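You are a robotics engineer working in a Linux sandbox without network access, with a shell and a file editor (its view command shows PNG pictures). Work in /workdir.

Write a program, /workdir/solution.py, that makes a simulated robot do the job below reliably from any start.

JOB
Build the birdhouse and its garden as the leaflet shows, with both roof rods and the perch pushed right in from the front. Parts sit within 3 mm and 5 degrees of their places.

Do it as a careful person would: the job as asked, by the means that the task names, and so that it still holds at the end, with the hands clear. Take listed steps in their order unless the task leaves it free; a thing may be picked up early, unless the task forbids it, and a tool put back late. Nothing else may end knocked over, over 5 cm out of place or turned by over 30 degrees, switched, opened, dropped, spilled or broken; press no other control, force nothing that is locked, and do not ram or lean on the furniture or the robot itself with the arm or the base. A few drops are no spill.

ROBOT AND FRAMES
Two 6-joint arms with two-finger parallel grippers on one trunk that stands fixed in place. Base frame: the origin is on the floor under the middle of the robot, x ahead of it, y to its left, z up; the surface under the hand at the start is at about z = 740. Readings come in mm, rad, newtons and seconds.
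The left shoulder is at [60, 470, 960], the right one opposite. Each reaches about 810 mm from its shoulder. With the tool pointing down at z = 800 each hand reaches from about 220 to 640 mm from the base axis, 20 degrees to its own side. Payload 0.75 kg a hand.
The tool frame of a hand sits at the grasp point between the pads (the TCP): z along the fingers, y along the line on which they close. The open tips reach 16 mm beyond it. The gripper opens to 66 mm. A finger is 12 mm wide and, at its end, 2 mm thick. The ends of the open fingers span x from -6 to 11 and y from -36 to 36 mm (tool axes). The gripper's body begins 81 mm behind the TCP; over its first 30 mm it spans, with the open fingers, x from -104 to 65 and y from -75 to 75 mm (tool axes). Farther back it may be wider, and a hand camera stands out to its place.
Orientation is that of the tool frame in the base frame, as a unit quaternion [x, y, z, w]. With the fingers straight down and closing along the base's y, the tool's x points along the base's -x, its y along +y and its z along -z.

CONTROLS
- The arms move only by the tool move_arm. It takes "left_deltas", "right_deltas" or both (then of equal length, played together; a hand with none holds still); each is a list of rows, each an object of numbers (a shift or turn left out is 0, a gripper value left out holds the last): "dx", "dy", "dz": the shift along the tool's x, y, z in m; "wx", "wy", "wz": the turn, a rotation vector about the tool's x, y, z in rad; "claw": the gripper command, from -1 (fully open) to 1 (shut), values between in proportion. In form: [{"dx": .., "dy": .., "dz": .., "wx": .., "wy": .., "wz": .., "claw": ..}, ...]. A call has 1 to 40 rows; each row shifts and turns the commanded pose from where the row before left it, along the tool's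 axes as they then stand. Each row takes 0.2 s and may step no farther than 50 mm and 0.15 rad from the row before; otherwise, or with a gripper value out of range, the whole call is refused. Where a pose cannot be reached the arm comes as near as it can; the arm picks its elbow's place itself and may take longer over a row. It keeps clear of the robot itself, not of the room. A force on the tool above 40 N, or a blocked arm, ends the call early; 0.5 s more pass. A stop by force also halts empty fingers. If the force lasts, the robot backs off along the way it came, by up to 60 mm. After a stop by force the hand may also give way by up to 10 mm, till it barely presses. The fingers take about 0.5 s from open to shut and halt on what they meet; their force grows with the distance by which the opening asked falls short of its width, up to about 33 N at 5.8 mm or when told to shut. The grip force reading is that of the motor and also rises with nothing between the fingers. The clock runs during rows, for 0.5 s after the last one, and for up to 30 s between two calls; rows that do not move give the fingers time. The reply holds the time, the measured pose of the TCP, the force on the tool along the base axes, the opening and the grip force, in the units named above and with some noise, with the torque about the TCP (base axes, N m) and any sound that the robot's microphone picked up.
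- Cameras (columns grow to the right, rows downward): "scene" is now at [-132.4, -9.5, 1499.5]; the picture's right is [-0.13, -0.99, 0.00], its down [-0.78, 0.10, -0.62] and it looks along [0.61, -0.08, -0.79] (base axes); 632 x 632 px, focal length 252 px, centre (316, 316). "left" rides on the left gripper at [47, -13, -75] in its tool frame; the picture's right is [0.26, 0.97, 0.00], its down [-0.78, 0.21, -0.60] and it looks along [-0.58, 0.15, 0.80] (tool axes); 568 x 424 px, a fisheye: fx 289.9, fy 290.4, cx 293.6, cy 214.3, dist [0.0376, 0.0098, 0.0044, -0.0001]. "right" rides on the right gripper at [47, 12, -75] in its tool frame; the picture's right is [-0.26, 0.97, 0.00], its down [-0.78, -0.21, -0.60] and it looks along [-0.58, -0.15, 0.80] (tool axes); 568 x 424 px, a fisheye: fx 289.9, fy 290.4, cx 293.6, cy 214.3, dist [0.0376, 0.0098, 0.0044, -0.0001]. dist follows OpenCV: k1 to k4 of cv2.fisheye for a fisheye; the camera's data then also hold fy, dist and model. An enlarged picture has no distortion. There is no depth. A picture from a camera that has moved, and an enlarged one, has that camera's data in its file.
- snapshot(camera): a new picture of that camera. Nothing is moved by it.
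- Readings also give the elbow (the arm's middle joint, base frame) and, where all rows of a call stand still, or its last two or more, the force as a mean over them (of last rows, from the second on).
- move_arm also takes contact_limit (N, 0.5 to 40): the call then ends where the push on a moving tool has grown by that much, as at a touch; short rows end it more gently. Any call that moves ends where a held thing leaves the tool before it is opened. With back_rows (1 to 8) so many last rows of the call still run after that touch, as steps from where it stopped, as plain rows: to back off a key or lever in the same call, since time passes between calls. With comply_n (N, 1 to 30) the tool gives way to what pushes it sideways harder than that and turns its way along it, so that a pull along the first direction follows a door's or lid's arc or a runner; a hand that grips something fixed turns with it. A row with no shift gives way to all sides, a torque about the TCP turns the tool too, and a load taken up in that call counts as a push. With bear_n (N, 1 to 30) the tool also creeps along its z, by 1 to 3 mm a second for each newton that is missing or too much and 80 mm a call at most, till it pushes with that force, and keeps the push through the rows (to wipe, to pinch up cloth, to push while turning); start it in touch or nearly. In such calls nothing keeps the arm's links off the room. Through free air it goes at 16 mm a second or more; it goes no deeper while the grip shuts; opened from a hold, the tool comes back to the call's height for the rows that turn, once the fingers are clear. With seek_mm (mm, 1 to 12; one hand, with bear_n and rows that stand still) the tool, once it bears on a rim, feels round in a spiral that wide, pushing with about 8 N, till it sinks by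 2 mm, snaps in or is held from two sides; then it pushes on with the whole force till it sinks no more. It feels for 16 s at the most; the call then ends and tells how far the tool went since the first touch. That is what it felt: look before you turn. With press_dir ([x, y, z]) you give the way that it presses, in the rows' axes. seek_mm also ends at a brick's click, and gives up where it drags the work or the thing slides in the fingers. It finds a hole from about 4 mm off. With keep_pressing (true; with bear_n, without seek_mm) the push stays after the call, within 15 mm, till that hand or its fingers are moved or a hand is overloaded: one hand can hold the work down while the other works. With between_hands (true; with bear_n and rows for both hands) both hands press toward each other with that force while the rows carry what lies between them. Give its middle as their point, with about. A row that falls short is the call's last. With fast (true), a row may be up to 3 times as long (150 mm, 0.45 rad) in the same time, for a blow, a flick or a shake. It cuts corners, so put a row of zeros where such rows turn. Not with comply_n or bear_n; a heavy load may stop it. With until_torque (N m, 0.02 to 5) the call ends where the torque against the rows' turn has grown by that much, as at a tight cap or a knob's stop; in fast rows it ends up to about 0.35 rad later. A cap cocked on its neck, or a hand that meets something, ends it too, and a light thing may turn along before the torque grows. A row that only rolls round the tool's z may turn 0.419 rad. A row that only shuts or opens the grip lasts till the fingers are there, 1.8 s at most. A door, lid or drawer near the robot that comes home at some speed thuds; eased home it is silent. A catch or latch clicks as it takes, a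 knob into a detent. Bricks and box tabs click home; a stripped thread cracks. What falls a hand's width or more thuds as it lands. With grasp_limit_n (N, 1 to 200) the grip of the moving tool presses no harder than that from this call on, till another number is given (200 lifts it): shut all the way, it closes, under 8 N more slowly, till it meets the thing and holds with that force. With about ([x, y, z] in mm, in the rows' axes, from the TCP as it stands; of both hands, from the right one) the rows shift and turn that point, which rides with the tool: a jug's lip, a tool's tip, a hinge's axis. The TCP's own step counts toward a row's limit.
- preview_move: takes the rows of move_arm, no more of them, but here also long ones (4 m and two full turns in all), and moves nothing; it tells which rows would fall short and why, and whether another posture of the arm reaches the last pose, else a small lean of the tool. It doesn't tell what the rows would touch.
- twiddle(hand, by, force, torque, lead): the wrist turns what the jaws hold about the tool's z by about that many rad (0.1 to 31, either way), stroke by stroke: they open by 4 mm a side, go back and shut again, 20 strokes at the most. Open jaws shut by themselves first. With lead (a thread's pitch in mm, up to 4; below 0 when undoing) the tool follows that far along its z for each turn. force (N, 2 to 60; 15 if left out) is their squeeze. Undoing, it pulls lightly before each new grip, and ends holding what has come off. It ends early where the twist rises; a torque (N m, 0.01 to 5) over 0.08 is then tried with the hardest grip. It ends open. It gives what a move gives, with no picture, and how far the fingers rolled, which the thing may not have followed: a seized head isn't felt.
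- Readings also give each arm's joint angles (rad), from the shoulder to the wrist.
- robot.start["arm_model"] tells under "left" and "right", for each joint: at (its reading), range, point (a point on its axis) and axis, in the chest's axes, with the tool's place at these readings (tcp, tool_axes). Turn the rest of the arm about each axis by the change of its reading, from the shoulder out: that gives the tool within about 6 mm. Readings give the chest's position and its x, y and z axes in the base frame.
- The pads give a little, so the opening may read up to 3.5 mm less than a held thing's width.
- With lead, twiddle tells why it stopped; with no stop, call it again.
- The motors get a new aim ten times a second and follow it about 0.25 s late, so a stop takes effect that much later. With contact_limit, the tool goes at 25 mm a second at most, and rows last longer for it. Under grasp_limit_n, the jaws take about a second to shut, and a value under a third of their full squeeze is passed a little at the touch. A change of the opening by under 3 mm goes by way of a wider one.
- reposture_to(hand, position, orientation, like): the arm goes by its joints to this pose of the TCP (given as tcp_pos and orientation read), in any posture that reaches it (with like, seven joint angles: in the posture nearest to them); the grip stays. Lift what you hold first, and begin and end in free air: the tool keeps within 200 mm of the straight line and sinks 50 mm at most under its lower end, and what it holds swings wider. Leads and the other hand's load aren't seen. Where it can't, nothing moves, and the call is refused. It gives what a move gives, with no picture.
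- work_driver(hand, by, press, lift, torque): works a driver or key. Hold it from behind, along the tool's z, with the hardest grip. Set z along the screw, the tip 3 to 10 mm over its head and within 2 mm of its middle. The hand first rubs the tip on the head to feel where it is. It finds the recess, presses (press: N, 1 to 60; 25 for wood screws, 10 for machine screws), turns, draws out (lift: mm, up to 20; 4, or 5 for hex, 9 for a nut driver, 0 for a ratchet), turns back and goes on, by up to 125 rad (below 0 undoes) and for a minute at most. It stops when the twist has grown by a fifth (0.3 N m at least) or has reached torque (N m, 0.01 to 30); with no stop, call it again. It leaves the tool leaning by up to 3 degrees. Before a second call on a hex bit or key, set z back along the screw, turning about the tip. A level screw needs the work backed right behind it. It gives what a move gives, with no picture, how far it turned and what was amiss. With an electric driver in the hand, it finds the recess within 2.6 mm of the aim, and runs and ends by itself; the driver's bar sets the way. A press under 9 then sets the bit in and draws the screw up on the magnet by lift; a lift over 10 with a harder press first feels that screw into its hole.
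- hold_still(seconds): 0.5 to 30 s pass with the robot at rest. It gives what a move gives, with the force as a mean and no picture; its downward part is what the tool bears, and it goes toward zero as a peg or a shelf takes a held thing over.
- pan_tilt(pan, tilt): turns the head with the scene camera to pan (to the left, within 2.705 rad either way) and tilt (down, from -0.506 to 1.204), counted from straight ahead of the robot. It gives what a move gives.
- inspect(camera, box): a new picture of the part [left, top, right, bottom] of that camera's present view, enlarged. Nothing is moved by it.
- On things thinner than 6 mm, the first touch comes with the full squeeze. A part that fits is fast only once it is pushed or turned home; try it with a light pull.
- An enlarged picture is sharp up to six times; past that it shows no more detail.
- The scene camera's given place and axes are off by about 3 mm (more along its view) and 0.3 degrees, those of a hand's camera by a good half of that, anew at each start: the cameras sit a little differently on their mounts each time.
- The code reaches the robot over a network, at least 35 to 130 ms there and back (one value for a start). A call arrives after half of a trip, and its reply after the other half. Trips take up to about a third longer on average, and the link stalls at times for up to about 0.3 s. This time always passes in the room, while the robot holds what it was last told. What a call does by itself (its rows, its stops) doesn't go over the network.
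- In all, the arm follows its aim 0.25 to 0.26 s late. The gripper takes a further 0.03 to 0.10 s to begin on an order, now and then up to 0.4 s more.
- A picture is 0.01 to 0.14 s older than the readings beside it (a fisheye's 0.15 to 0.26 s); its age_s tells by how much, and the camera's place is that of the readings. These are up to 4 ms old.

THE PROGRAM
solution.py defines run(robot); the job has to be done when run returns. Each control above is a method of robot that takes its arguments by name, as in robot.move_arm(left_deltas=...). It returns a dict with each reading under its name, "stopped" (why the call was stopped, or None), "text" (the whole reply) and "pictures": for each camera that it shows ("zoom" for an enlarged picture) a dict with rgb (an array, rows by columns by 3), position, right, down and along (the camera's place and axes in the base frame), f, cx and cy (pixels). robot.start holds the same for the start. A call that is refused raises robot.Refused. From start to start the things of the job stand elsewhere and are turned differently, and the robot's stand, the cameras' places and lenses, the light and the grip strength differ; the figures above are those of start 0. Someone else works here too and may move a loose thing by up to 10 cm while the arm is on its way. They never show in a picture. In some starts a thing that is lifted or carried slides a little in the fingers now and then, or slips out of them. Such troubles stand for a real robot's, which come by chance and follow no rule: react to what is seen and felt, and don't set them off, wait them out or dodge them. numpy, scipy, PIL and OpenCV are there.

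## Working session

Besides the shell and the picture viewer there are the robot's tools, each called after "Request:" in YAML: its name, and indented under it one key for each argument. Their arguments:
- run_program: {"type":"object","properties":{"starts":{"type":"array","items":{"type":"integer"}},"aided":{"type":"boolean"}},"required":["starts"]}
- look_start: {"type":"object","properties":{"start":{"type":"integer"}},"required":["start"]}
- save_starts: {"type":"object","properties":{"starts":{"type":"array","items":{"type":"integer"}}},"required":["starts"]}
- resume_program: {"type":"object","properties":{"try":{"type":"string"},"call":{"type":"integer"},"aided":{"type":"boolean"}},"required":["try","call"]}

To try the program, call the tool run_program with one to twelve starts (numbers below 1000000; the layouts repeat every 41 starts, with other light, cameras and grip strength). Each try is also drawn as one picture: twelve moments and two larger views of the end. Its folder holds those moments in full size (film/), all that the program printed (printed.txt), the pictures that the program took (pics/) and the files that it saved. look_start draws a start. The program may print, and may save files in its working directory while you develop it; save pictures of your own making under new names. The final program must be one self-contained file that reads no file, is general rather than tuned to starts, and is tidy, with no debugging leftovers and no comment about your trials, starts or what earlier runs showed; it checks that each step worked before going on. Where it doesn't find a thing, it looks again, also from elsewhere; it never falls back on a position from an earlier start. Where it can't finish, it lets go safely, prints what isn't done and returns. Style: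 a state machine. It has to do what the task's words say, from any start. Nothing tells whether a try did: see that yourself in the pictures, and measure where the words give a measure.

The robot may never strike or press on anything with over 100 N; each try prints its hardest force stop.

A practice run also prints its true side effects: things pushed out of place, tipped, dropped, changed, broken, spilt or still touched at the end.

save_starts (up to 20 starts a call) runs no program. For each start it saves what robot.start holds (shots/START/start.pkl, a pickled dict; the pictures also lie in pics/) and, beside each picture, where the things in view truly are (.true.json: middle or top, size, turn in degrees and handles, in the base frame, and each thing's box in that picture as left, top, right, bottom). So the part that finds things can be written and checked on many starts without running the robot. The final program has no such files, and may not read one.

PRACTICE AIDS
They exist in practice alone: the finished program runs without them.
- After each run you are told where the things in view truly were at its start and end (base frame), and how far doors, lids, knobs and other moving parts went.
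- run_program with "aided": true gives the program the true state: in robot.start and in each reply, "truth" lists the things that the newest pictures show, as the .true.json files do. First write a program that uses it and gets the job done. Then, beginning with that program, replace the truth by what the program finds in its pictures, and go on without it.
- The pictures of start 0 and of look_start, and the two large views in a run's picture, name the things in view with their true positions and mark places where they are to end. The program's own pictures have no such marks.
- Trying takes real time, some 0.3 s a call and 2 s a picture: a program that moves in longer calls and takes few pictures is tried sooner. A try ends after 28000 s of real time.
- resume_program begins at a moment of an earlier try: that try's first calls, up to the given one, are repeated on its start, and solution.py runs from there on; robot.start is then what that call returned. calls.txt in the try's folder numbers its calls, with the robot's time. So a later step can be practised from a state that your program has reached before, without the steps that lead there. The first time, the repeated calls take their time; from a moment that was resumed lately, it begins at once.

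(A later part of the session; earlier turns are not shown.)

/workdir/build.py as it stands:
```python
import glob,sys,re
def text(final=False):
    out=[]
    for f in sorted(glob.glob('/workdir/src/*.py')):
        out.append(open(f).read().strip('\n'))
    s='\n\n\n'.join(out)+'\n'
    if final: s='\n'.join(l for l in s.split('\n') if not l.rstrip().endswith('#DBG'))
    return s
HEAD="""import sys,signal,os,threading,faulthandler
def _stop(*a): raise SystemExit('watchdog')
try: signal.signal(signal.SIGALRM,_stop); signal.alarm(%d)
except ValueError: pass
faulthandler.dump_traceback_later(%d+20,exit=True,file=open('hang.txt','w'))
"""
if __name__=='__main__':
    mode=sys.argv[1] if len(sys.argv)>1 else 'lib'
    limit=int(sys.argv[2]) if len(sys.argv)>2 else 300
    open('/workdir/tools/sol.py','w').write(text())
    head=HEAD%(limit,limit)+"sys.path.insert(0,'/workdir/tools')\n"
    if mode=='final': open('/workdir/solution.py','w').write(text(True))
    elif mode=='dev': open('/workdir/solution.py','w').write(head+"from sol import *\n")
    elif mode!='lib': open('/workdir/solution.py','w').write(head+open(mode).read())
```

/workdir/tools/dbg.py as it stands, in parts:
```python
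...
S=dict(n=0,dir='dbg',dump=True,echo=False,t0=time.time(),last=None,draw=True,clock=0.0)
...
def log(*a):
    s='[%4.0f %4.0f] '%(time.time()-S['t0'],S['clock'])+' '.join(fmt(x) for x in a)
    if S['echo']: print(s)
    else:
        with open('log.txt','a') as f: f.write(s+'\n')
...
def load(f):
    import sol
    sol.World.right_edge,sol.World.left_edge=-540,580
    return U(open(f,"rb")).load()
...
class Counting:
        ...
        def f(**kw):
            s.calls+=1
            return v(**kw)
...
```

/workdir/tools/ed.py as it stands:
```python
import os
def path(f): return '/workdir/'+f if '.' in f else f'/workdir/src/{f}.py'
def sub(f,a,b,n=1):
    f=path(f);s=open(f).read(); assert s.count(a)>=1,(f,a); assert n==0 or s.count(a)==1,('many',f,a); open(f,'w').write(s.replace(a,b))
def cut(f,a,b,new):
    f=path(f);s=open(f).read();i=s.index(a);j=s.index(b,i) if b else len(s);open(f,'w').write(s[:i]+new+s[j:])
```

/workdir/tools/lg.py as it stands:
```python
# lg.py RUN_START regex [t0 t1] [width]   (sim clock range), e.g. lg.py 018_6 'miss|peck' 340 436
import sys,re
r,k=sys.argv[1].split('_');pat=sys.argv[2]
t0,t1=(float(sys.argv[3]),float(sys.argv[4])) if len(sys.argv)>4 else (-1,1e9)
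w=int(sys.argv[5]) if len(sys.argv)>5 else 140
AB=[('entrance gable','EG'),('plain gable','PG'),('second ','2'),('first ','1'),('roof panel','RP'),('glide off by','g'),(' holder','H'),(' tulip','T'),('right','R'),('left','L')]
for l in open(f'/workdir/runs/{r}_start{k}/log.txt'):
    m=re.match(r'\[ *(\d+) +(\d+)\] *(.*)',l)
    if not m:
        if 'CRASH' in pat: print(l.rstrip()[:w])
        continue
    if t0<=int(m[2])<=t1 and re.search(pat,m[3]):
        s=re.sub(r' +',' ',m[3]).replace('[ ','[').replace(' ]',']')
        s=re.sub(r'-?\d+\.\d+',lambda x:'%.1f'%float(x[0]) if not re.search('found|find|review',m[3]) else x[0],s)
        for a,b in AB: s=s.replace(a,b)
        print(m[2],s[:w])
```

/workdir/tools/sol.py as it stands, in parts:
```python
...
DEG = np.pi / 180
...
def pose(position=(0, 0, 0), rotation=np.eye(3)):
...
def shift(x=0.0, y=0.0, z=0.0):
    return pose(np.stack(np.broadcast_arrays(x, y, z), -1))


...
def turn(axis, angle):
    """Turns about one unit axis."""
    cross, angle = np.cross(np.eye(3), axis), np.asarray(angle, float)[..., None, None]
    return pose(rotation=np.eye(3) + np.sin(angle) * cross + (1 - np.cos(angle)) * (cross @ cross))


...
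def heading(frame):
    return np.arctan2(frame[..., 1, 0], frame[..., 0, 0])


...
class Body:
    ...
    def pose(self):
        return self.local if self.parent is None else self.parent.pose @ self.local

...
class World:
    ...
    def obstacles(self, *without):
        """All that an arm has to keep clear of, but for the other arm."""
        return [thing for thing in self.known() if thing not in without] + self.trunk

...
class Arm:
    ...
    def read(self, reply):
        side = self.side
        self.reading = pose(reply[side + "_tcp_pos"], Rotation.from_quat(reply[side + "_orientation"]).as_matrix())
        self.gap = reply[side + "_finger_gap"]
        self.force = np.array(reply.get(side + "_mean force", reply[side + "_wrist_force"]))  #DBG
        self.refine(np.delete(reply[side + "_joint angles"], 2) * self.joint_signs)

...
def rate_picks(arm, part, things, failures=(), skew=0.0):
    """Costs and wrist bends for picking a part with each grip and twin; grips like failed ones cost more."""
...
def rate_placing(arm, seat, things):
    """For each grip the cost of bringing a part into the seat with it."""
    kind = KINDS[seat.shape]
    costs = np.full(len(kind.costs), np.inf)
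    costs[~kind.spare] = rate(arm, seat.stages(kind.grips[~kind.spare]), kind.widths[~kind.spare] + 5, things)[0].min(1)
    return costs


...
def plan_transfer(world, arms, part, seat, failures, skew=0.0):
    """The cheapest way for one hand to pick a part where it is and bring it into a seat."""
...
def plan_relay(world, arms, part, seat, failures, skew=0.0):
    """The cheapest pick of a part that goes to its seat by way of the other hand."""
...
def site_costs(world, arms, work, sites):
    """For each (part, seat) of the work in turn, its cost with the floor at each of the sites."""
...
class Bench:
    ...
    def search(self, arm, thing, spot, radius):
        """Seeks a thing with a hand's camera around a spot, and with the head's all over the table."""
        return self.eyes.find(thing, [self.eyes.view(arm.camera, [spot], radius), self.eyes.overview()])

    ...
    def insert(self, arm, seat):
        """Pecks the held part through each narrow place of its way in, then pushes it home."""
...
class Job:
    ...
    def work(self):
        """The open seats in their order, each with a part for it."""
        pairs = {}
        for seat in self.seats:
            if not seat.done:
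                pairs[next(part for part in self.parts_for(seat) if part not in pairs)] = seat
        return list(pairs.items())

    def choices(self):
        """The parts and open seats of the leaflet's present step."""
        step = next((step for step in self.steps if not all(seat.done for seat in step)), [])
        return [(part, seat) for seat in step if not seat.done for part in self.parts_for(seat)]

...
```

```bash
cd /workdir && cat > tools/drags.py <<'EOF'
import sys,glob,re
for run in sorted(sum([glob.glob(f'runs/{p}_start*') for p in sys.argv[1:]],[])):
    try: lines=open(run+'/log.txt').read().splitlines()
    except Exception: continue
    done=0; out=[]
    for l in lines:
        if ' DONE ' in l: done+=1
        if 'plan floor' in l:
            m=re.search(r'-> (\d+) (\w+) cost (\S+) pad (\[.*?\]) z (\[.*?\])',l)
            pad=[round(float(v)) for v in m[4][1:-1].split()]; z=float(m[5][1:-1].split()[2])
            out.append(f'|d{done} n{m[1]}{m[2][0]} ({pad[0]},{pad[1]}) z{z:.1f}')
        if 'dragged' in l:
            m=re.search(r'off \[(.*?)\]',l); v=[float(x) for x in m[1].split()]
            out.append(f'{v[5]:.0f}')
        if 'SETBACK arrange' in l: out.append('SLIP' if 'left the' in l or 'slipped' in l else 'X')
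    print(run[5:].replace('start',''),' '.join(out))
EOF
python3 tools/drags.py 028 029 030 036 | cut -c1-260; cat tools/dry.sh; sed -n 1,80p exp/p1.py; nproc
```

```text
028_129 
028_131 |d1 n6l (-70,25) z-1.0 3 1
028_132 
028_135 |d1 n6l (-48,-101) z-1.0 -3 -1 |d1 n1l (-70,25) z-1.0 -3 |d1 n1l (-70,25) z-1.0 1 |d1 n1l (-70,25) z-1.0 1 |d1 n2l (-70,25) z-1.0 2 |d1 n1l (-70,25) z-1.0 0 |d1 n1l (-70,25) z-1.0 -0 |d1 n3r (70,25) z-1.0 0
028_136 
028_138 
028_139 
028_142 
028_143 
028_147 
029_147 |d1 n1l (-70,25) z-1.0 2
030_61 |d0 n5l (70,25) z-1.0 2 1 |d0 n10l (-70,25) z-1.0 1 1 1 1
030_62 |d0 n7l (-70,25) z-1.0 3 2 1 |d3 n1r (48,-101) z-0.9 -2
030_63 |d0 n9l (-48,-101) z-1.0 -3 -2 -2
030_64 |d0 n6r (70,25) z-1.0 -3 -1
030_65 |d0 n6l (-70,25) z-1.0 2 2 |d9 n1r (48,-101) z-0.7 6
030_66 |d0 n6l (-70,25) z-1.0 2 1
030_67 |d0 n6r (70,25) z-1.0 -3 -1
030_68 |d0 n6r (70,25) z-1.0 -2 -1
030_69 |d0 n13r (-70,25) z-1.0 2 0 2 1 -1 |d3 n3l (-48,-101) z-1.0 -3
030_70 |d0 n3r (70,25) z-1.0 -1 |d12 n2r (48,-101) z-0.7 SLIP |d12 n1r (48,-101) z-0.7 X |d12 n1r (48,-101) z-0.7 SLIP
030_71 |d0 n8l (-48,-101) z-1.0 -3 -1 -2
036_117 |d0 n10l (-28,93) z-1.0 3 2 2 1 |d7 n2l (-48,-101) z-0.7 SLIP
036_193 |d0 n6r (70,25) z-1.0 -5 2 |d13 n5r (48,-101) z-0.7 SLIP |d13 n4r (48,-101) z-0.7 SLIP |d13 n4r (48,-101) z-0.7 SLIP |d13 n4r (48,-101) z-0.7 SLIP |d13 n3r (48,-101) z-0.7 SLIP |d13 n3r (48,-101) z-0.7 SLIP |d13 n4r (48,-101) z-0.7 X |d13 n4r (48,-101)
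036_199 |d0 n10l (-28,93) z-1.0 2 1 2 2 |d8 n2l (-48,-101) z-0.7 6
036_201 |d0 n9l (48,-101) z-1.0 -3 -2 -5 |d9 n2r (48,-101) z-0.7 SLIP |d9 n2r (48,-101) z-0.7 SLIP |d9 n3r (48,-101) z-0.7 SLIP |d9 n4r (48,-101) z-0.7 8 4
036_76 |d0 n10l (-28,93) z-1.0 4 2 2 0 |d9 n2l (-48,-101) z-0.7 10
cd /workdir; python3 build.py
(timeout 550 python3 exp/p1.py 0 1 2 3 4 5 6 7 8 9 2>&1| grep -v 'table [0-9]' >/tmp/a.txt) & timeout 550 python3 exp/p1.py 10 11 12 13 14 15 16 17 18 19 2>&1| grep -v 'table [0-9]' > /tmp/b.txt; wait; cat /tmp/a.txt /tmp/b.txt | grep -v SETBACK
# offline dry run of the planner: parts and arms are teleported
import os; os.environ['OPENBLAS_NUM_THREADS']='1'
import sys,time; sys.path.insert(0,'tools')
from truth import *
from top import *
import dbg,sol
V=os.environ.get('V')
dbg.S.update(echo=True,dump=False,dir='/tmp/dbg')
if not V: sol.log=lambda *a: print('  !route',end='') if 'route' in a[0] and a[1]>3 else None
sol.note=lambda *a: None
def go(arm,j): arm.joints=j;arm.place_links()
class Dry(Bench):
    def travel(s,arm,j):
        if np.abs(j-arm.joints).max()>0.02:
            if V=='2': print('   travel',arm.side,arm.joints,j,arm.hand.pose[:3,3].round(),arm.tool(j)[:3,3].round(),arm.gap)
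            route(s.world,arm,j);go(arm,j)
    def drag(s,p):
        p.arm.gap=p.opening
        s.travel(p.arm,p.arm.solve(p.part.pose@p.grip@shift(z=-STANDOFF),p.flip))
        s.floor.local=p.slide[-1];go(p.arm,p.arm.solve(p.part.pose@p.grip@shift(z=-STANDOFF),p.flip))
        print(' DRAG%s%d(%d,%d,%d)'%(p.arm.side[0],len(p.slide),*s.floor.pose[:2,3],heading(s.floor.pose)/DEG),end='')
        if V: print(dbg.plantext(p))
    def take(s,p):
        a=p.arm;a.gap=p.opening
        if V: print(dbg.plantext(p))
        else: print(' %s%s%.1f'%('>' if p.passes_on else ''.join(w[0] for w in p.seat.name.split()).upper(),a.side[0],p.cost),end='')
        s.travel(a,a.solve(gripping_pose(p)@shift(z=-STANDOFF),p.flip))
        go(a,a.solve(gripping_pose(p),p.flip));p.part.parent,p.part.local=a.hand,inverse(p.grip);a.held=p.part;a.errand=p;a.gap=p.width
    def insert(s,a,seat): a.glide(seat.pose_at(0)@inverse(a.held.local))
    def oversee(s,*a): pass
Arm.follow=lambda s,path,*a,**k: go(s,path[-1])
class DJ(Job):
    def recover(s): return None
    def finish(s): pass
    def dislodge(s):
        print(' STUCK',[p.name for p,_ in s.choices()],end='');ims.append(top(s.world,k,0.6));s.eyes=s.bench.eyes=None
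        for a in s.arms: a.robot=None
        s.__class__=Job;s.bench.__class__=Bench;dbg.save('/tmp/stuck_%d.pkl'%k,s);s.__class__=DJ
Arm.grip=lambda s,g: setattr(s,'gap',g)
Eyes.review=lambda s: None
def jitter(W,r):
    def free(b):
        g=W.group(b);pts=np.vstack([carry(t.pose,t.shape.edge_points) for t in g])
        if pts[:,0].min()<W.near_edge+8 or pts[:,0].max()>W.far_edge-10 or pts[:,1].min()<-450 or pts[:,1].max()>520: return False
        for o in W.known():
            if o in g: continue
            for a,c,p in ((o,b,pts),(b,o,carry(o.pose,o.shape.edge_points))):
                l=carry(inverse(flattened(a.pose)),p)[:,:2]
                if np.maximum(a.shape.low[:2]-l,l-a.shape.high[:2]).max(1).min()<12: return False
        return True
    for n,d,a in [('floor',50,3.1 if r.random()<.4 else .3),('garden holder',40,.2),('rod rest',30,.15),('wall holder',25,.1),('roof holder',25,.1),('pink tulip',100,3),('yellow tulip',100,3),('perch',90,3.1)]:
        b=W[n];old=b.local;athome=norm(W['perch'].middle-place_of(W['rod rest'].pose,(45,3.5,25)))<5
        if n=='rod rest' and athome: W['perch'].attach(b)
        if n=='perch' and athome and r.random()<.5: b.attach(None);continue
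        if n=='perch': b.attach(None);old=b.local
        for _ in range(60):
            b.local=shift(*r.uniform(-d,d,2))@old@turn(Z,r.uniform(-a,a))
            if n=='perch': b.local=shift(z=746.5)@flattened(b.local)
            if free(b): break
        else: b.local=old
ims=[]
for k in map(int,sys.argv[1:]):
    t=time.time();W,L,A=world_of(k if k<=40 and k!=20 else k%20)
    if k>40: jitter(W,np.random.default_rng(k))
    j=DJ(L.robot);b=j.bench;b.__class__=Dry
    j.world=b.world=W;j.arms=b.arms=(L,A);b.floor=W['floor'];j.steps=leaflet_steps(b.floor);j.seats=sum(j.steps,[])
    for a in (L,A): go(a,np.array([0.45*a.sign,-0.45,1.95,0,1.45,0]))
    j.counts.update(surveys=1,calibrations=1)
    print(k,'(%d,%d,%d):'%(*b.floor.pose[:2,3],heading(b.floor.pose)/DEG),end='');j.run(j.choose);print(' [%.0fs]'%(time.time()-t),flush=True)
if ims: grid(ims,2,'/workdir/v/stuck.png')
2
```

```bash
cd /workdir && sed -n 1,196p src/f_plan.py
```

```text
# ---------------------------------------------------------------- keeping clear

def side_points(shape):
    """A grid of points on each side face of a shape."""
    share = np.linspace(0, 1, 7)[:, None, None]
    a, b, c, d = np.moveaxis(shape.quads, 1, 0)
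    low, high = a + share * (b - a), d + share * (c - d)
    return np.unique((low + share[:, None] * (high - low)).reshape(-1, 3).round(1), axis=0)


PROBES = {SHAPES["finger"]: side_points(SHAPES["finger"])}


def probes(shape):
    """Points that stand for a shape's surface in tests of clearance."""
    if shape not in PROBES:
        PROBES[shape] = np.vstack([shape.outline_points(np.clip(shape.radius / 11, 4, 20)), shape.skin()[0][::2]])
    return PROBES[shape]


def teeters(body):
    """Whether a thing is a loose tulip, which the least touch may topple."""
    return body.parent is None and body.name.endswith("tulip")


def clearance(shape, frames, obstacles, table=True):
    """For each pose of a shape, its distance from the obstacles and the table; 25 mm at most."""
    result = np.full(len(frames), 25.0)
    middles = place_of(frames, shape.middle)
    low = middles[:, 2] < TABLE_Z + shape.radius + 25
    if table and low.any():
        result[low] = np.minimum(carry(frames[low], probes(shape))[..., 2].min(1) - TABLE_Z, 25)
    for body in obstacles:
        back = inverse(body.pose)
        beyond = np.abs(carry(back, middles) - body.shape.middle) - (body.shape.high - body.shape.low) / 2
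        near = norm(np.maximum(beyond, 0)) < shape.radius + 20
        if near.any():
            distances = body.shape.distance(carry(back @ frames[near], probes(shape)))
            result[near] = np.minimum(result[near], distances.min(1) - 5 * teeters(body))
    return result


def hand_room(tools, gaps, things, touched=None):
    """The room to spare around palm and fingers in each tool pose; the fingers may meet the touched thing."""
    others = [thing for thing in things if thing is not touched]
    fingers = [clearance(SHAPES["finger"], tools @ frame, others) for frame in finger_frames(gaps)]
    return np.minimum.reduce([clearance(SHAPES["palm"], tools, things) - 4, *fingers])


def deck_room(tools):
    """The room to spare, in each pose of the tool, over what the robot keeps between its hand and its own body."""
    corners = np.unique(SHAPES["palm"].quads.reshape(-1, 3), axis=0)
    return SHAPES["deck"].distance(carry(tools, corners)).min(-1) - 14


def arm_room(arm, joints, things):
    """The room to spare around forearm and wrist, and what the robot, going by its readings, keeps to its body."""
    _, fore, wrist, _ = arm.frames(joints)
    return np.minimum.reduce([clearance(SHAPES["forearm"], fore, things) - 10,
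                              clearance(SHAPES["wrist"], wrist, things) - 8,
                              deck_room(arm.shoulder @ link_frames(joints)[3])])


def room(world, arm, joints, more=()):
    """The room to spare around a whole arm and its load in each posture."""
    own = [arm.held, *arm.limbs, *arm.fingers]
    things, tools = [body for body in [*world.known(), *world.links, *more] if body not in own], arm.tool(joints)
    spare = np.minimum(arm_room(arm, joints, things), hand_room(tools, arm.gap, things))
    return spare if arm.held is None else np.minimum(spare, clearance(arm.held.shape, tools @ arm.held.local, things))


def tightness(spare):
    """The cost of having only so much room to spare."""
    return np.where(spare < 0.3, np.inf, 2.5 * np.maximum(1 - spare / 6, 0) ** 2)


def strain(joints):
    """How awkward each posture of sequences (.. x n x 6) is for fine work; infinite where it can't be reached."""
    margin, bend = np.minimum(joints - JOINT_LOW, JOINT_HIGH - joints), np.abs(joints[..., 4])
    cost = (6 * np.maximum(0.25 - margin, 0).sum(-1) + 2 * np.maximum(1.0 - joints[..., 2], 0)
            + 6 * np.maximum(0.4 - bend, 0))
    leap = np.abs(np.diff(joints, axis=-2, prepend=joints[..., :1, :])).max(-1)
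    return np.where((margin < 0.03).any(-1) | (bend < 0.15) | (leap > 1.2), np.inf, cost)


def easiest(arm, poses):
    """For sequences of tool poses (m x n), the joints and the worst strain with the better bend of the wrist."""
    joints = np.stack([arm.solve(poses, flip, 0) for flip in (1, -1)])
    costs = strain(joints).max(-1) + np.array([[0], [0.7]])
    better = np.argmin(costs, 0), np.arange(len(poses))
    return joints[better], costs[better]


def displaced(joints, offset):
    """The posture with the hand shifted by about this offset."""
    frame = link_frames(joints)[3]
    wrist = place_of(frame, -HAND * Z)
    moved = wrist + offset
    moved[:2] *= min(1, np.sqrt(max(max(norm(wrist), 590) ** 2 - moved[2] ** 2, 1)) / norm(moved[:2]))
    result = joints_for(pose(moved - wrist) @ frame, np.sign(joints[4]))
    if np.abs(result - joints)[3:].max() > 1 or not within_limits(result):
        result[3:] = joints[3:]
    return np.clip(result, JOINT_LOW, JOINT_HIGH) if offset.any() else joints


def way_up(world, arm, joints):
    """The steep direction in which the hand leaves a posture with the most room."""
    ways = [Z] + [Z + lean * turn(Z, angle)[:3, 0] for lean in (0.4, 1) for angle in np.arange(8) * np.pi / 4]
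    postures = np.array([displaced(joints, way * height) for way in ways for height in (15, 35, 60, 90)])
    return ways[np.argmax(np.minimum(room(world, arm, postures), 13).reshape(len(ways), -1).sum(1))]


# How high a route may rise over its start and over its goal.
DETOURS = ((0, 0), (40, 40), (90, 40), (40, 90), (110, 110), (170, 110), (110, 170), (190, 190), (270, 270))


def route(world, arm, goal):
    """Corners in joint space that take an arm and its load to the goal posture clear of everything."""
    ends = np.array([arm.joints, goal])
    spare_at_ends, places = room(world, arm, ends), link_frames(ends)[3][:, :3, 3]
    leave, arrive = way_up(world, arm, arm.joints), way_up(world, arm, goal)
    options = []
    for first, second in DETOURS:
        corners = np.array([arm.joints, displaced(arm.joints, leave * first / 2), displaced(arm.joints, leave * first),
                            displaced(goal, arrive * second), displaced(goal, arrive * second / 2), goal])
        path = np.vstack([np.linspace(a, b, int(np.abs((b - a) * (40, 40, 40, 16, 20, 10)).max()) + 2)[1:]
                          for a, b in zip(corners, corners[1:])])
        away = norm(link_frames(path)[3][:, None, :3, 3] - places)
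        wanted = np.minimum((spare_at_ends - 1.5 + 0.1 * np.maximum(away - 30, 0)).min(1), 14)
        shortfall = (wanted - room(world, arm, path)).max()
        if shortfall <= 0:
            return corners[1:]
        options.append((shortfall, corners[1:]))
    shortfall, corners = min(options, key=lambda option: option[0])
    log("  route short by", shortfall, spare_at_ends)  #DBG
    if shortfall > 9:
        raise Setback(f"the {arm.side} arm has no clear way")
    return corners


def vantage(world, arm, target, distance, azimuth, elevation, roll=0.0, more=()):
    """The posture that has a hand's camera look at a point from about this far and this direction."""
    changes = np.array(list(itertools.product(np.arange(-3, 4) * 0.3, np.arange(-2, 4) * 0.2, np.arange(-3, 4) * 0.4,
                                              (0, 0.25, 0.6))))
    around, up = azimuth + changes[:, 0], np.clip(elevation + changes[:, 1], 0.15, 1.5)
    out = np.c_[np.cos(around) * np.cos(up), np.sin(around) * np.cos(up), np.sin(up)]
    eyes = pose(target + out * distance * (1 + changes[:, 3:]), axes(-out, -Z)) @ turn(Z, roll + changes[:, 2])
    tools = eyes @ inverse(pose(arm.camera.local[:3, 3], axes((-0.3, 0.08 * arm.sign, 0.95), X)))
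    joints = arm.solve(tools, 1, 1)
    costs = strain(joints[:, None])[:, 0] + (changes ** 2 * (2, 4, 1, 4)).sum(1)
    for index in np.array_split(np.argsort(costs)[:min(np.isfinite(costs).sum(), 300)], 15):
        clear = room(world, arm, joints[index], more) >= 14 if len(index) else np.zeros(0, bool)
        if clear.any():
            return joints[index[np.argmax(clear)]]
    raise Setback(f"the {arm.side} hand cannot get a view")


# ---------------------------------------------------------------- grips and seats

HALF_TURN = turn(Z, np.array([0, np.pi]))
ACROSS = turn(Z, np.pi / 2)
ALL_ROUND = np.arange(24) * 15 * DEG
STANDOFF, LIFT, HOVER = 50.0, 28.0, 18.0


def tip_reach(tilt):
    """How far the fingertips reach beyond the pads' middle in a direction at this tilt from their own."""
    return 6.3 * abs(np.cos(tilt * DEG)) + 5.5 * abs(np.sin(tilt * DEG))


def board_grips(spots, opening=18, step=7.5):
    """Grips on a board's faces from rows of (x, z, least tilt, most tilt, best tilt, cost)."""
    return [(shift(x, 0, z) @ turn(Y, np.pi + tilt * DEG), cost + ((tilt - best) / 45) ** 2, 6, opening)
            for x, z, least, most, best, cost in spots for tilt in np.arange(least, most + 1, step)]


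def round_grips(frame, spots, sink, spare):
    """Grips across a turned part from rows of (place on its axis, width, least, most and best tilt, cost).

    The fingertips reach no more than `sink` beyond the axis.
    """
    return [(frame @ shift(min(sink - tip_reach(90 - tilt), 0), 0, z) @ turn(Y, tilt * DEG),
             cost + ((tilt - best) / 45) ** 2, width, width + spare)
            for z, width, least, most, best, cost in spots for tilt in range(least, most + 1, 15)]


def pinch_grips(frame, width, opening, sink, cost, tilts=range(-45, 46, 15)):
    """Grips from above the frame that close along its y and reach so far under its origin."""
    return [(frame @ shift(z=tip_reach(tilt) - sink) @ turn(Y, np.pi + tilt * DEG),
             cost + (tilt / 40) ** 2, width, opening) for tilt in tilts]


def flat_grips(spots):
    """Grips on the edges of a board that lies flat, from rows of (x, z, angle of the pinch from x, width, opening)."""
    return [grip for x, z, angle, width, opening in spots for side in ((1, -1) if x else (1,))
            for grip in pinch_grips(shift(side * x, 3, z) @ turn(Y, side * angle) @ pose(rotation=np.c_[Z, X, Y]),
```

```bash
cd /workdir && for r in 036_201 036_76 036_117 036_193 030_65; do echo $r; python3 tools/lg.py $r 'site|plan (rod|.*rod|floor|.*tulip|perch|.*roof)|dragged' 0 780 175; done
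```

```text
036_201
73 site [373.4 100.9] -49.0 score 13.8 now [20.5] [0. 0. 0. 0.7 1.6 1.6 0.4 0. 0.5 3.2 2.4 2.4 0.1 0.5]
73 plan floor -> 9 L cost 0.6 pad [48. -101. 0.] z [-0. 0. -1.] xz -0.0 flip 1
105 dragged [409.0 73.3] -142.4 off [8.3 2.8 0. 0. 0. -3.4]
112 dragged [413.3 76.1] -96.5 off [4.8 0.2 0. 0. 0. -2.5]
118 dragged [382.7 97.0] -53.6 off [9.0 4.5 0. 0. 0. -4.6]
327 plan 2RP -> R RP R cost 0.4 pad [-62. 0. 0.] z [0.9 0.0 -0.5] xz -0.9 flip 1
368 plan 1RP -> L RP R cost 1.5 pad [-62. 0. 0.] z [0.9 0. -0.5] xz -0.9 flip 1
406 plan 1rod -> L rod R cost 0.1 pad [1. -10. 3.] z [-0.2 0.7 -0.7] xz 0.7 flip 1
466 plan 2rod -> R rod R cost 0.2 pad [1. -10. 3.] z [-0.2 0.5 -0.8] xz -0.5 flip 1
518 site [399.4 79.9] -111.1 score 5.5 now [7.2] [2.8 0.7 1.1 0.1 0.1]
518 plan floor -> 2 R cost 6.5 pad [48. -101. 3.] z [-0.4 0.6 -0.7] xz -0.7 flip 1
548 site [399.4 80.0] -111.1 score 5.5 now [7.2] [2.8 0.7 1.1 0.1 0.1]
548 plan floor -> 2 R cost 7.5 pad [48. -101. 3.] z [-0.4 0.6 -0.7] xz -0.7 flip 1
585 site [435.2 114.2] -85.5 score 5.5 now [10.4] [2.7 0.7 1.3 0.1 0.1]
585 plan floor -> 3 R cost 3.8 pad [48. -101. 3.] z [-0.4 0.6 -0.7] xz -0.7 flip 1
619 site [452.4 110.4] -87.8 score 5.4 now [11.5] [2.7 0.7 1.3 0.1 0.1]
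619 plan floor -> 4 R cost 4.9 pad [48. -101. 3.] z [-0.4 0.6 -0.7] xz -0.7 flip 1
647 dragged [391.3 102.8] -65.0 off [-18.1 -16.5 0. 0. 0. 7.8]
653 dragged [419.6 127.1] -83.4 off [-18.0 -32.1 0. 0. 0. 4.3]
658 site [419.6 127.1] -83.4 score 2.6 now [2.6] [2.8 1.2 2. 0.1 0.1]
658 plan perch -> perch R cost 2.8 pad [-5. -19. 1.] z [0.2 -0.5 -0.9] xz -0.5 flip 1
679 plan perch -> perch L cost 1.8 pad [-0. -19. 5.] z [0.3 -0.4 -0.9] xz -0.5 flip 1
738 plan pinkT -> pinkT L cost 0.1 pad [0. -0. 37.] z [-0.4 -0.2 -0.9] xz 0.5 flip 1
036_76
74 site [458.9 130.7] -60.2 score 20.8 now [98.1] [2.3 0.1 0.2 2. 9.1 1.9 1.1 1.2 0.7 3.3 1.3 1.3 0.3 0.3]
74 plan pinkT -> gardenH L cost 0.0 pad [0. 0. 37.] z [0.2 0.1 -1.0] xz -0.3 flip 1
119 site [458.9 130.7] -60.2 score 18.6 now [98.1] [2.3 0.1 0.2 2.1 9.1 1.9 1.1 1.2 0.7 3.3 1.3 1.3 0.1 0.3]
119 plan floor -> 10 L cost 1.1 pad [-28. 93. 0.] z [0. 0. -1.] xz -0.0 flip 1
145 dragged [524.3 158.7] 48.7 off [9.5 1.8 0. 0. 0. 3.9]
151 dragged [522.3 153.3] 1.6 off [3.4 2.6 0. 0. 0. 1.8]
157 dragged [502.6 152.5] -28.3 off [2.3 3.5 0. 0. 0. 1.9]
164 dragged [460.7 131.6] -59.8 off [0.1 2.0 0. 0. 0. 0.4]
321 site [460.4 131.6] -59.7 score 7.4 now [7.4] [9.1 1.9 1.1 1.2 0.6 3.8 1.3 1.3 0.1 0.4]
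415 plan 2RP -> R RP R cost 1.6 pad [-62. 0. 0.] z [0.9 -0.0 -0.5] xz -0.9 flip 1
471 plan 1RP -> L RP R cost 2.0 pad [-62. 0. 12.] z [0.9 -0.0 -0.5] xz -0.9 flip 1
515 plan 1rod -> R rod R cost 0.4 pad [-0. -10. 3.] z [0.0 0.7 -0.7] xz -0.7 flip 1
569 plan 2rod -> L rod R cost 1.2 pad [-0. -10. 3.] z [0.1 0.9 -0.5] xz -0.9 flip 1
619 site [460.7 111.9] -89.7 score 4.4 now [5.4] [2.5 1.3 1.3 0.1 0.1]
619 plan floor -> 2 L cost 3.0 pad [-48. -101. 3.] z [0.4 -0.6 -0.7] xz -0.7 flip -1
650 dragged [465.3 130.4] -79.7 off [-18.5 4.7 0. 0. 0. 10.0]
655 site [465.3 130.4] -79.7 score 1.8 now [1.8] [2.9 1.3 1.3 0.1 0.1]
655 plan perch -> perch R cost 3.0 pad [-1. -19. 5.] z [0.0 0.5 -0.9] xz -0.5 flip 1
705 plan perch -> perch L cost 0.0 pad [-3. -19. 3.] z [0.8 -0.4 -0.5] xz -0.5 flip 1
740 plan pinkT -> pinkT L cost 0.1 pad [0. -0. 37.] z [-0.1 0.5 -0.9] xz 0.5 flip 1
036_117
71 site [457.0 147.8] -60.2 score 20.1 now [98.0] [2.3 0.1 0.2 1.2 9. 1.9 1.8 1.3 0.8 2.8 1.3 1.3 0.6 0.1]
71 plan pinkT -> gardenH L cost 0.0 pad [0. 0. 37.] z [0.2 -0.1 -1.0] xz -0.3 flip 1
114 site [457.0 147.8] -60.2 score 17.4 now [98.0] [2.3 0.1 0.2 1.2 9.1 1.9 1.8 1.3 0.8 2.8 1.3 1.3 0.1 0.1]
114 plan floor -> 10 L cost 1.0 pad [-28. 93. 0.] z [0. 0. -1.] xz -0.0 flip 1
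140 dragged [519.8 151.6] 47.5 off [4.7 0.7 0. 0. 0. 2.7]
147 dragged [521.7 151.1] 2.0 off [4.7 3.3 0. 0. 0. 2.2]
152 dragged [502.6 149.9] -28.2 off [3.8 4.7 0. 0. 0. 2.0]
156 dragged [460.9 148.8] -58.8 off [1.1 3.9 0. 0. 0. 1.5]
334 site [459.1 147.8] -58.5 score 6.7 now [6.7] [9.1 2.1 1.6 1.4 0.6 2.9 1.3 1.3 0.1 0.1]
415 plan 2RP -> R RP R cost 2.0 pad [-62. 0. 0.] z [0.9 -0.0 -0.5] xz -0.9 flip 1
458 site [439.5 108.0] -88.5 score 9.1 now [10.2] [1.7 1.6 0.4 2.1 1.3 1.3 0.1 0.1]
458 plan floor -> 2 L cost 1.9 pad [-48. -101. 3.] z [0.4 -0.6 -0.7] xz 0.7 flip 1
500 plan 1RP -> L RP R cost 1.7 pad [-62. 0. 12.] z [0.9 -0.0 -0.5] xz -0.9 flip 1
550 plan 1rod -> R rod R cost 0.4 pad [-0. -10. 3.] z [0.1 0.9 -0.5] xz -0.9 flip 1
606 plan 2rod -> L rod R cost 1.2 pad [-0. -10. 3.] z [0.0 0.7 -0.7] xz -0.7 flip 1
662 plan perch -> perch R cost 2.5 pad [-0. -32. 5.] z [-0.0 0.5 -0.9] xz -0.5 flip 1
710 plan pinkT -> pinkT L cost 0.1 pad [0. -0. 37.] z [-0.1 0.5 -0.9] xz 0.5 flip 1
751 plan yellowT -> yellowT L cost 0.1 pad [0. -0. 37.] z [-0.3 -0.4 -0.9] xz 0.5 flip 1
036_193
68 site [388.6 -63.7] -31.8 score 22.4 now [49.4] [0.2 0.4 1.2 4.4 0.2 0.5 1. 0.3 0. 0.7 2.5 4.7 0.7 4.3]
68 plan floor -> 6 R cost 0.1 pad [70. 25. 2.] z [0.2 -0.1 -1.0] xz -0.3 flip 1
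98 dragged [433.5 -61.1] -81.3 off [-1.4 5.4 0. 0. 0. -4.6]
105 dragged [389.9 -68.2] -29.9 off [3.5 -3.1 0. 0. 0. 1.8]
239 site [389.0 -68.2] -30.2 score 20.2 now [20.2] [4.4 0.1 0.5 0.9 0.6 0. 0.7 2.5 4.7 0.7 4.8]
400 plan 1RP -> L RP R cost 0.5 pad [-62. 0. 0.] z [0.8 -0.1 -0.6] xz -0.8 flip 1
442 plan 2RP -> R RP R cost 0.9 pad [-62. 0. 0.] z [0.8 -0.1 -0.6] xz -0.8 flip 1
501 plan 1rod -> R rod R cost 0.0 pad [1. -10. 3.] z [-0.1 0.7 -0.7] xz -0.7 flip 1
560 plan 2rod -> L rod R cost 0.2 pad [-0. -10. 3.] z [0.0 0.5 -0.9] xz -0.5 flip 1
606 plan perch -> perch R cost 0.7 pad [-0. -19. 5.] z [-0.2 -0.5 -0.9] xz 0.5 flip 1
651 plan perch -> perch R cost 0.0 pad [3. -19. 3.] z [-0.1 0.9 -0.5] xz 0.5 flip 1
688 plan pinkT -> pinkT R cost 0.2 pad [0. 0. 37.] z [0.4 0.3 -0.9] xz -0.5 flip 1
773 site [393.7 -124.9] 166.4 score 9.9 now [17.2] [0.7 3.9]
773 plan floor -> 5 R cost 10.5 pad [48. -101. 3.] z [-0.6 0.3 -0.7] xz -0.7 flip 1
030_65
73 site [369.1 64.1] -73.7 score 9.2 now [35.8] [0.1 0. 0. 0.9 0.8 1.2 0.7 1. 0.7 4.5 1.3 1.3 0.1 0.1]
73 plan floor -> 6 L cost 0.0 pad [-70. 25. 0.] z [0. 0. -1.] xz -0.0 flip 1
102 dragged [433.4 84.6] -71.6 off [0.7 4.2 0. 0. 0. 2.0]
106 dragged [371.0 63.7] -72.1 off [0.8 1.7 0. 0. 0. 1.6]
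337 plan 1RP -> R RP R cost 0.5 pad [-62. 0. 0.] z [0.8 -0.2 -0.6] xz -0.8 flip 1
375 plan 2RP -> L RP R cost 1.2 pad [-62. 0. 0.] z [0.8 -0.2 -0.6] xz -0.8 flip 1
420 plan 2rod -> L rod R cost 0.7 pad [1. -10. 3.] z [-0.2 0.8 -0.5] xz -0.8 flip 1
473 plan 1rod -> R rod R cost 0.7 pad [-0. -10. 3.] z [-0.1 0.7 -0.7] xz 0.7 flip 1
534 site [392.4 62.3] -101.3 score 5.1 now [6.5] [2.7 0.7 1.3 0.1 0.1]
534 plan floor -> 1 R cost 5.5 pad [48. -101. 3.] z [-0.2 0.7 -0.7] xz -0.7 flip 1
558 dragged [378.4 73.2] -80.7 off [-11.8 -13.3 0. 0. 0. 5.5]
563 site [378.4 73.2] -80.7 score 4.1 now [4.1] [3.7 1.3 1.3 0.1 0.1]
563 plan perch -> perch R cost 4.1 pad [0. 9. 4.] z [0.0 -0.2 -1.0] xz -0.2 flip 1
589 plan perch -> perch L cost 3.5 pad [0. -32. -5.] z [-0.1 0.5 0.9] xz 0.5 flip 1
655 plan pinkT -> pinkT L cost 0.1 pad [0. 0. 37.] z [-0.1 -0.5 -0.9] xz -0.5 flip 1
707 plan yellowT -> yellowT L cost 0.1 pad [0. 0. 37.] z [0.5 -0.2 -0.9] xz -0.5 flip 1
```

```bash
cd /workdir && python3 build.py && ls runs/036_start193/dbg | sort -t_ -k2 -n | tr '\n' ' ' | cut -c1-2500; cat tools/dbg.py | head -60
```

```text
001.jpg 001.pkl 002.jpg 002.pkl 003.jpg 003.pkl 004.jpg 004.pkl 005.jpg 005.pkl 006.jpg 006.pkl 007.jpg 007.pkl 008.jpg 008.pkl 009.jpg 009.pkl 010.jpg 010.pkl 011.jpg 011.pkl 012.jpg 012.pkl 013.jpg 013.pkl 014.jpg 014.pkl 015.jpg 015.pkl 016.jpg 016.pkl 017.jpg 017.pkl 018.jpg 018.pkl 019.jpg 019.pkl 020.jpg 020.pkl 021.jpg 021.pkl 022.jpg 022.pkl 023.jpg 023.pkl 024.jpg 024.pkl 025.jpg 025.pkl 026.jpg 026.pkl 027.jpg 027.pkl 028.jpg 028.pkl 029.jpg 029.pkl 030.jpg 030.pkl 031.jpg 031.pkl 032.jpg 032.pkl 033.jpg 033.pkl 034.jpg 034.pkl 035.jpg 035.pkl 036.jpg 036.pkl 037.jpg 037.pkl 038.jpg 038.pkl 039.jpg 039.pkl 040.jpg 040.pkl 041.jpg 041.pkl 042.jpg 042.pkl 043.jpg 043.pkl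 044.jpg 044.pkl 045.jpg 045.pkl 046.jpg 046.pkl 047.jpg 047.pkl 048.jpg 048.pkl 049.jpg 049.pkl 050.jpg 050.pkl 051.jpg 051.pkl 052.jpg 052.pkl 053.jpg 053.pkl 054.jpg 054.pkl 055.jpg 055.pkl 056.jpg 056.pkl 057.jpg 057.pkl 058.jpg 058.pkl 059.jpg 059.pkl 060.jpg 060.pkl 061.jpg 061.pkl 062.jpg 062.pkl 063.jpg 063.pkl 064.jpg 064.pkl 065.jpg 065.pkl 066.jpg 066.pkl 067.jpg 067.pkl 068.jpg 068.pkl 069.jpg 069.pkl 070.jpg 070.pkl 071.jpg 071.pkl 072.jpg 072.pkl 073.jpg 073.pkl 074.jpg 074.pkl 075.jpg 075.pkl 076.jpg 076.pkl 077.jpg 077.pkl 078.jpg 078.pkl 079.jpg 079.pkl 080.jpg 080.pkl 081.jpg 081.pkl 082.jpg 082.pkl 083.jpg 083.pkl 084.jpg 084.pkl 085.jpg 085.pkl 086.jpg 086.pkl 087.jpg 087.pkl 088.jpg 088.pkl 089.jpg 089.pkl 090.jpg 090.pkl 091.jpg 091.pkl 092.jpg 092.pkl 093.jpg 093.pkl 094.jpg 094.pkl 095.jpg 095.pkl 096.jpg 096.pkl 097.jpg 097.pkl 098.jpg 098.pkl 099.jpg 099.pkl 100.jpg 100.pkl 101.jpg 101.pkl 102.jpg 102.pkl 103.jpg 103.pkl 104.jpg 104.pkl 105.jpg 105.pkl 106.jpg 106.pkl 107.jpg 107.pkl 108.jpg 108.pkl 109.jpg 109.pkl 110.jpg 110.pkl 111.jpg 111.pkl 112.jpg 112.pkl 113.jpg 113.pkl 114.jpg 114.pkl 115.jpg 115.pkl 116.jpg 116.pkl 117.jpg 117.pkl 118.jpg 118.pkl 119.jpg 119.pkl 120.jpg 120.pkl 121.jpg 121.pkl 122.jpg 122.pkl 123.jpg 123.pkl 124.jpg 124.pkl 125.jpg 125.pkl 126.jpg 126.pkl 127.jpg 127.pkl 128.jpg 128.pkl 129.jpg 129.pkl 130.jpg 130.pkl 131.jpg 131.pkl 132.jpg 132.pkl 133.jpg 133.pkl 134.jpg 134.pkl 135.jpg 135.pkl 136.jpg 136.pkl 137.jpg 137.pkl 138.jpg 138.pkl 139.jpg 139.pkl 140.jpg 140.pkl 141.jpg 141.pkl 142.jpg 142.pkl 143.jpg 143.pkl 144.jpg 144.pkl 145.jpg 145.pkl 146.jpg 146.pkl 147.jpg 147.pkl 148.jpg 148.pkl 149.jpg 149.pkl 150.jpg 150.pkl 151.jpg 151.pkl 152.jpg 152.pkl 153.jpg 153.pkl 154.jpg 154.pkl 155.jpg 155.pkl 156.jpg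 156.pkl 157.
import os,pickle,time,numpy as np,cv2,io
S=dict(n=0,dir='dbg',dump=True,echo=False,t0=time.time(),last=None,draw=True,clock=0.0)
np.set_printoptions(precision=2,suppress=True,linewidth=200)
def fmt(a):
    if isinstance(a,(float,np.floating)): return '%.2f'%a
    return str(a)
def log(*a):
    s='[%4.0f %4.0f] '%(time.time()-S['t0'],S['clock'])+' '.join(fmt(x) for x in a)
    if S['echo']: print(s)
    else:
        with open('log.txt','a') as f: f.write(s+'\n')
class P(pickle.Pickler):
    def persistent_id(s,o):
        import sol
        if isinstance(o,Counting): return 'ROBOT'
        if isinstance(o,sol.Shape):
            for k,v in sol.SHAPES.items():
                if v is o: return k
    def reducer_override(s,o):
        import sol
        if isinstance(o,sol.View):
            return mkview,(cv2.imencode('.jpg',o.raw,[cv2.IMWRITE_JPEG_QUALITY,97,cv2.IMWRITE_JPEG_SAMPLING_FACTOR,cv2.IMWRITE_JPEG_SAMPLING_FACTOR_444])[1],o.focal,o.centre,o.camera)
        if isinstance(o,sol.Camera): o.lens={k:v for k,v in o.lens.items() if k!='rgb'}
        return NotImplemented
def mkview(j,f,c,cam):
    import sol
    return sol.View(dict(rgb=cv2.imdecode(j,1),f=f,cx=c[0]+.5,cy=c[1]+.5),cam)
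class U(pickle.Unpickler):
    def persistent_load(s,k):
        import sol
        return S.get('robot') if k=='ROBOT' else sol.SHAPES[k]
def load(f):
    import sol
    sol.World.right_edge,sol.World.left_edge=-540,580
    return U(open(f,"rb")).load()
def save(f,o):
    with open(f,'wb') as h: P(h).dump(o)
def overlay(views,edges,support):
    ims=[];k=0
    for v,e in zip(views,edges):
        im=v.raw.copy()
        for p,n,s in zip(e.pixels,e.normals,support[k:k+len(e.pixels)]):
            t=n[::-1]*(1,-1)*1.2
            cv2.line(im,tuple(np.round((p-t)*16).astype(int)),tuple(np.round((p+t)*16).astype(int)),(0,0,255) if s>0.25 else (255,0,255) if s>0.08 else (255,0,0),1,cv2.LINE_AA,4)
        k+=len(e.pixels); ims.append(cv2.resize(im,(568,568),interpolation=cv2.INTER_AREA) if im.shape[:2]!=(568,568) else im)
    return np.hstack(ims)
def note(what,*a):
    import sol
    os.makedirs(S['dir'],exist_ok=True)
    if what=='fit':
        S['n']+=1;S['t']=time.process_time();S['before']={b:b.local for b in a[3]}
        if S['dump']: save('%s/%03d.pkl'%(S['dir'],S['n']),a)
    elif what=='fitted':
        world,views,things,doubts,edges,support,state,blocks=a
        mv=[]
        for b,bl in zip(doubts,blocks):
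            d=sol.step_of(sol.inverse(S['before'][b])@b.local)
            if sol.norm(state[bl])>1.5 or sol.norm(d[:3])>1: mv.append('%s %.1fmm %.1fd (%.1fs)'%(b.name,sol.norm(d[:3]),sol.norm(d[3:])/sol.DEG,sol.norm(state[bl])))
        log('  fit %d %.1fs'%(S['n'],time.process_time()-S['t']),' '.join('%s %d/%d%%'%(t.name,t.seen,t.match*100) for t in things if t.seen>0),'| moved',', '.join(mv))
        if S['draw']:
```

```bash
cd /workdir && grep -n "floor" src/b_shapes.py src/c_world.py | head -20; grep -n "def floor_shape" -A22 src/b_shapes.py; grep -n "APEX\|HOUSE_Y *=" src/b_shapes.py | head -5; grep -n "def ridge" -A14 src/b_shapes.py
```

```text
src/b_shapes.py:126:        cells = np.floor(self.edge_points / spacing + 0.001)
src/b_shapes.py:270:def floor_shape():
src/b_shapes.py:300:    "floor": floor_shape(),
src/c_world.py:28:        self.things = {name: Body(name, SHAPES[name]) for name in ["floor", *STOCK, "leaflet"]}
270:def floor_shape():
271-    holes = []
272-    for side in (-1, 1):
273-        holes += [rectangle(28 * side, FRONT_Y, 22.3, 6.3), rectangle(28 * side, BACK_Y, 22.3, 6.3),
274-                  rectangle(52 * side, HOUSE_Y, 6.3, 44.3), rectangle(48 * side, -93, 30.3, 6.3),
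275-                  circle(60 * side, -58, 4.15)]
276-    return Shape([Solid(rectangle(0, 0, 170, 210), -9, 0, LAWN, BURNT, holes),
277-                  Solid(rectangle(0, 0, 170, 210), -FLOOR_THICKNESS, -9, BURNT)], 3.5)
278-
279-
280-def rest_shape():
281-    solids = [block((-65, 65), (-60, 60), (0, 10), OAK)]
282-    for x, y, gap in [(x, y, 3.5) for x in (-45, 0) for y in (-42, 50)] + [(45, -16, 7), (45, 8, 7)]:
283-        fork = mirrored([(15, 10), (15, 28), (gap, 28), (gap, 25.4 - gap)])
284-        solids.append(Solid(fork, -4, 4, OAK, frame=shift(x, y) @ UPRIGHT))
285-    return Shape(solids, 4)
286-
287-
288-def holder_shape(depth, width, height, holes=()):
289-    pits = [Solid(circle(0, y, 4.15), height - 1, height + 0.02, BURNT) for y in holes]
290-    return Shape([block((-depth / 2, depth / 2), (-width / 2, width / 2), (0, height), OAK), *pits], 5)
291-
292-
239:APEX = 92 + 55 * np.tan(PITCH)
240:FRONT_Y, BACK_Y, HOUSE_Y = -17.0, 77.0, 30.0
247:    return shift(z=APEX) @ turn(Y, side * PITCH) @ shift(x=side * 47)
```

```bash
cd /workdir && ls runs/036_start193/dbg | grep job_ | grep -E "arrange|choose" | sort -t_ -k2 -n | tr '\n' ' '; cat > /tmp/t1.py <<'EOF'
import os; os.environ['OPENBLAS_NUM_THREADS']='1'
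import sys,time; sys.path.insert(0,'tools')
import dbg,sol
from sol import *
dbg.S.update(echo=True,dump=False,dir='/tmp/dbg')
j=dbg.load(sys.argv[1])
W=j.world;f=W['floor']
print(f.pose[:3,3],heading(f.pose)/DEG)
for part,seat in j.choices():
    t=time.time()
    a=plan_transfer(W,j.arms,part,seat,[]);b=plan_relay(W,j.arms,part,seat,[])
    print(part.name,seat.name,a and a.cost,b and b.cost,[ (arm.side,rate_picks(arm,part,W.obstacles())[0].min(),rate_placing(arm,seat,W.obstacles(part)).min()) for arm in j.arms],time.time()-t)
sites=np.array([shift(x,y)@f.pose@turn(Z,a*DEG) for x,y,a in [(0,0,0),(0,0,-3),(0,0,3),(0,0,-8),(0,0,8),(0,0,-15),(0,0,15),(0,0,-30),(0,0,-60),(-10,0,0),(10,0,0),(0,-10,0),(0,10,0)]])
print(site_costs(W,j.arms,j.work(),sites))
EOF
python3 /tmp/t1.py runs/036_start193/dbg/job_572_arrange.pkl
```

```text
job_008_choose.pkl job_038_choose.pkl job_039_arrange.pkl job_060_choose.pkl job_091_choose.pkl job_124_choose.pkl job_160_choose.pkl job_161_arrange.pkl job_161_choose.pkl job_217_choose.pkl job_243_choose.pkl job_280_choose.pkl job_308_choose.pkl job_354_choose.pkl job_403_choose.pkl job_446_choose.pkl job_480_choose.pkl job_513_choose.pkl job_541_choose.pkl job_571_choose.pkl job_572_arrange.pkl job_587_choose.pkl job_590_arrange.pkl job_603_choose.pkl job_606_arrange.pkl job_619_choose.pkl job_622_arrange.pkl job_635_choose.pkl job_638_arrange.pkl job_650_choose.pkl job_651_arrange.pkl job_670_choose.pkl job_671_arrange.pkl job_696_choose.pkl job_701_arrange.pkl job_706_choose.pkl job_711_arrange.pkl job_715_choose.pkl [393.69 -64.88 758.  ] -28.54840881296636
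first fence right fence None 5.4640314805141825 [('left', np.float64(0.7388393300840304), np.float64(inf)), ('right', np.float64(inf), np.float64(0.0))] 4.768676996231079
yellow tulip yellow tulip 3.0030431441304986 13.193265464358358 [('left', np.float64(inf), np.float64(inf)), ('right', np.float64(3.0030431441304986), np.float64(0.0))] 3.3267548084259033
[[5.46 5.46 5.46 5.8  5.46 5.89 5.98 5.3  4.69 5.46 5.96 5.46 5.96]
 [5.47 5.43 5.38 5.26 5.25 6.41 5.33 7.47 7.47 4.4  7.73 6.59 4.64]]
```

```bash
cd /workdir && cp -r src src_036 && cat > /tmp/e1.py <<'EOF'
import sys; sys.path.insert(0,'tools')
from ed import sub
sub('i_job','''        if self.bearable < np.inf and (self.plan is None or self.plan.cost > self.bearable):
            return self.arrange
''','''        if self.bearable < np.inf and not self.ridge.done and (self.plan is None or self.plan.cost > self.bearable):
            return self.arrange
''')
sub('i_job','''                return self.pick
        return self.dislodge
''','''                return self.pick
        return self.arrange if self.bearable < np.inf else self.dislodge
''')
EOF
python3 /tmp/e1.py; python3 build.py; mkdir -p /tmp/dry1 && cp -r tools exp /tmp/dry1/ && ln -sfn /workdir/shots /tmp/dry1/shots && cd /tmp/dry1 && (nohup timeout 900 python3 exp/p1.py 29 37 35 24 21 22 23 25 26 27 28 30 31 32 33 34 36 38 39 40 > /tmp/a.txt 2>&1 &) ; (nohup timeout 900 python3 exp/p1.py 0 1 2 3 4 5 6 7 8 9 10 11 12 13 14 15 16 17 18 19 > /tmp/b.txt 2>&1 &) ; sleep 45; cat /tmp/a.txt /tmp/b.txt | grep -v 'table [0-9]'; cd /workdir; ls runs/036_start193/film
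```

```text
29 (431,-62,-121): DRAGr2(391,-22,-92) BGl0.7 FGl0.1 LWl1.0 >l4.3 RWr3.9 Rr0.2 RRPr0.7 LRPr1.6 RRr0.0 LRr0.8 Pr1.4 PTl0.1 LFl0.9 RFl2.4 YTr4.3 [29s]
0 (500,-69,-83): DRAGr4(420,-29,-38) BGl0.2 FGl0.3 LWl1.7 DRAGr4(420,-49,-98) >l4.3 RWr3.9 Rr0.2 RRPr0.9 LRPr0.9 RRr0.0 LRr1.0 Pr3.4 PTl0.1 YTl0.5 LFl0.9 RFl1.8 [33s]
00_0s.png
01_39s.png
02_85s.png
03_127s.png
04_185s.png
05_267s.png
06_413s.png
07_569s.png
08_744s.png
09_877s.png
10_1026s.png
11_1161s.png
```

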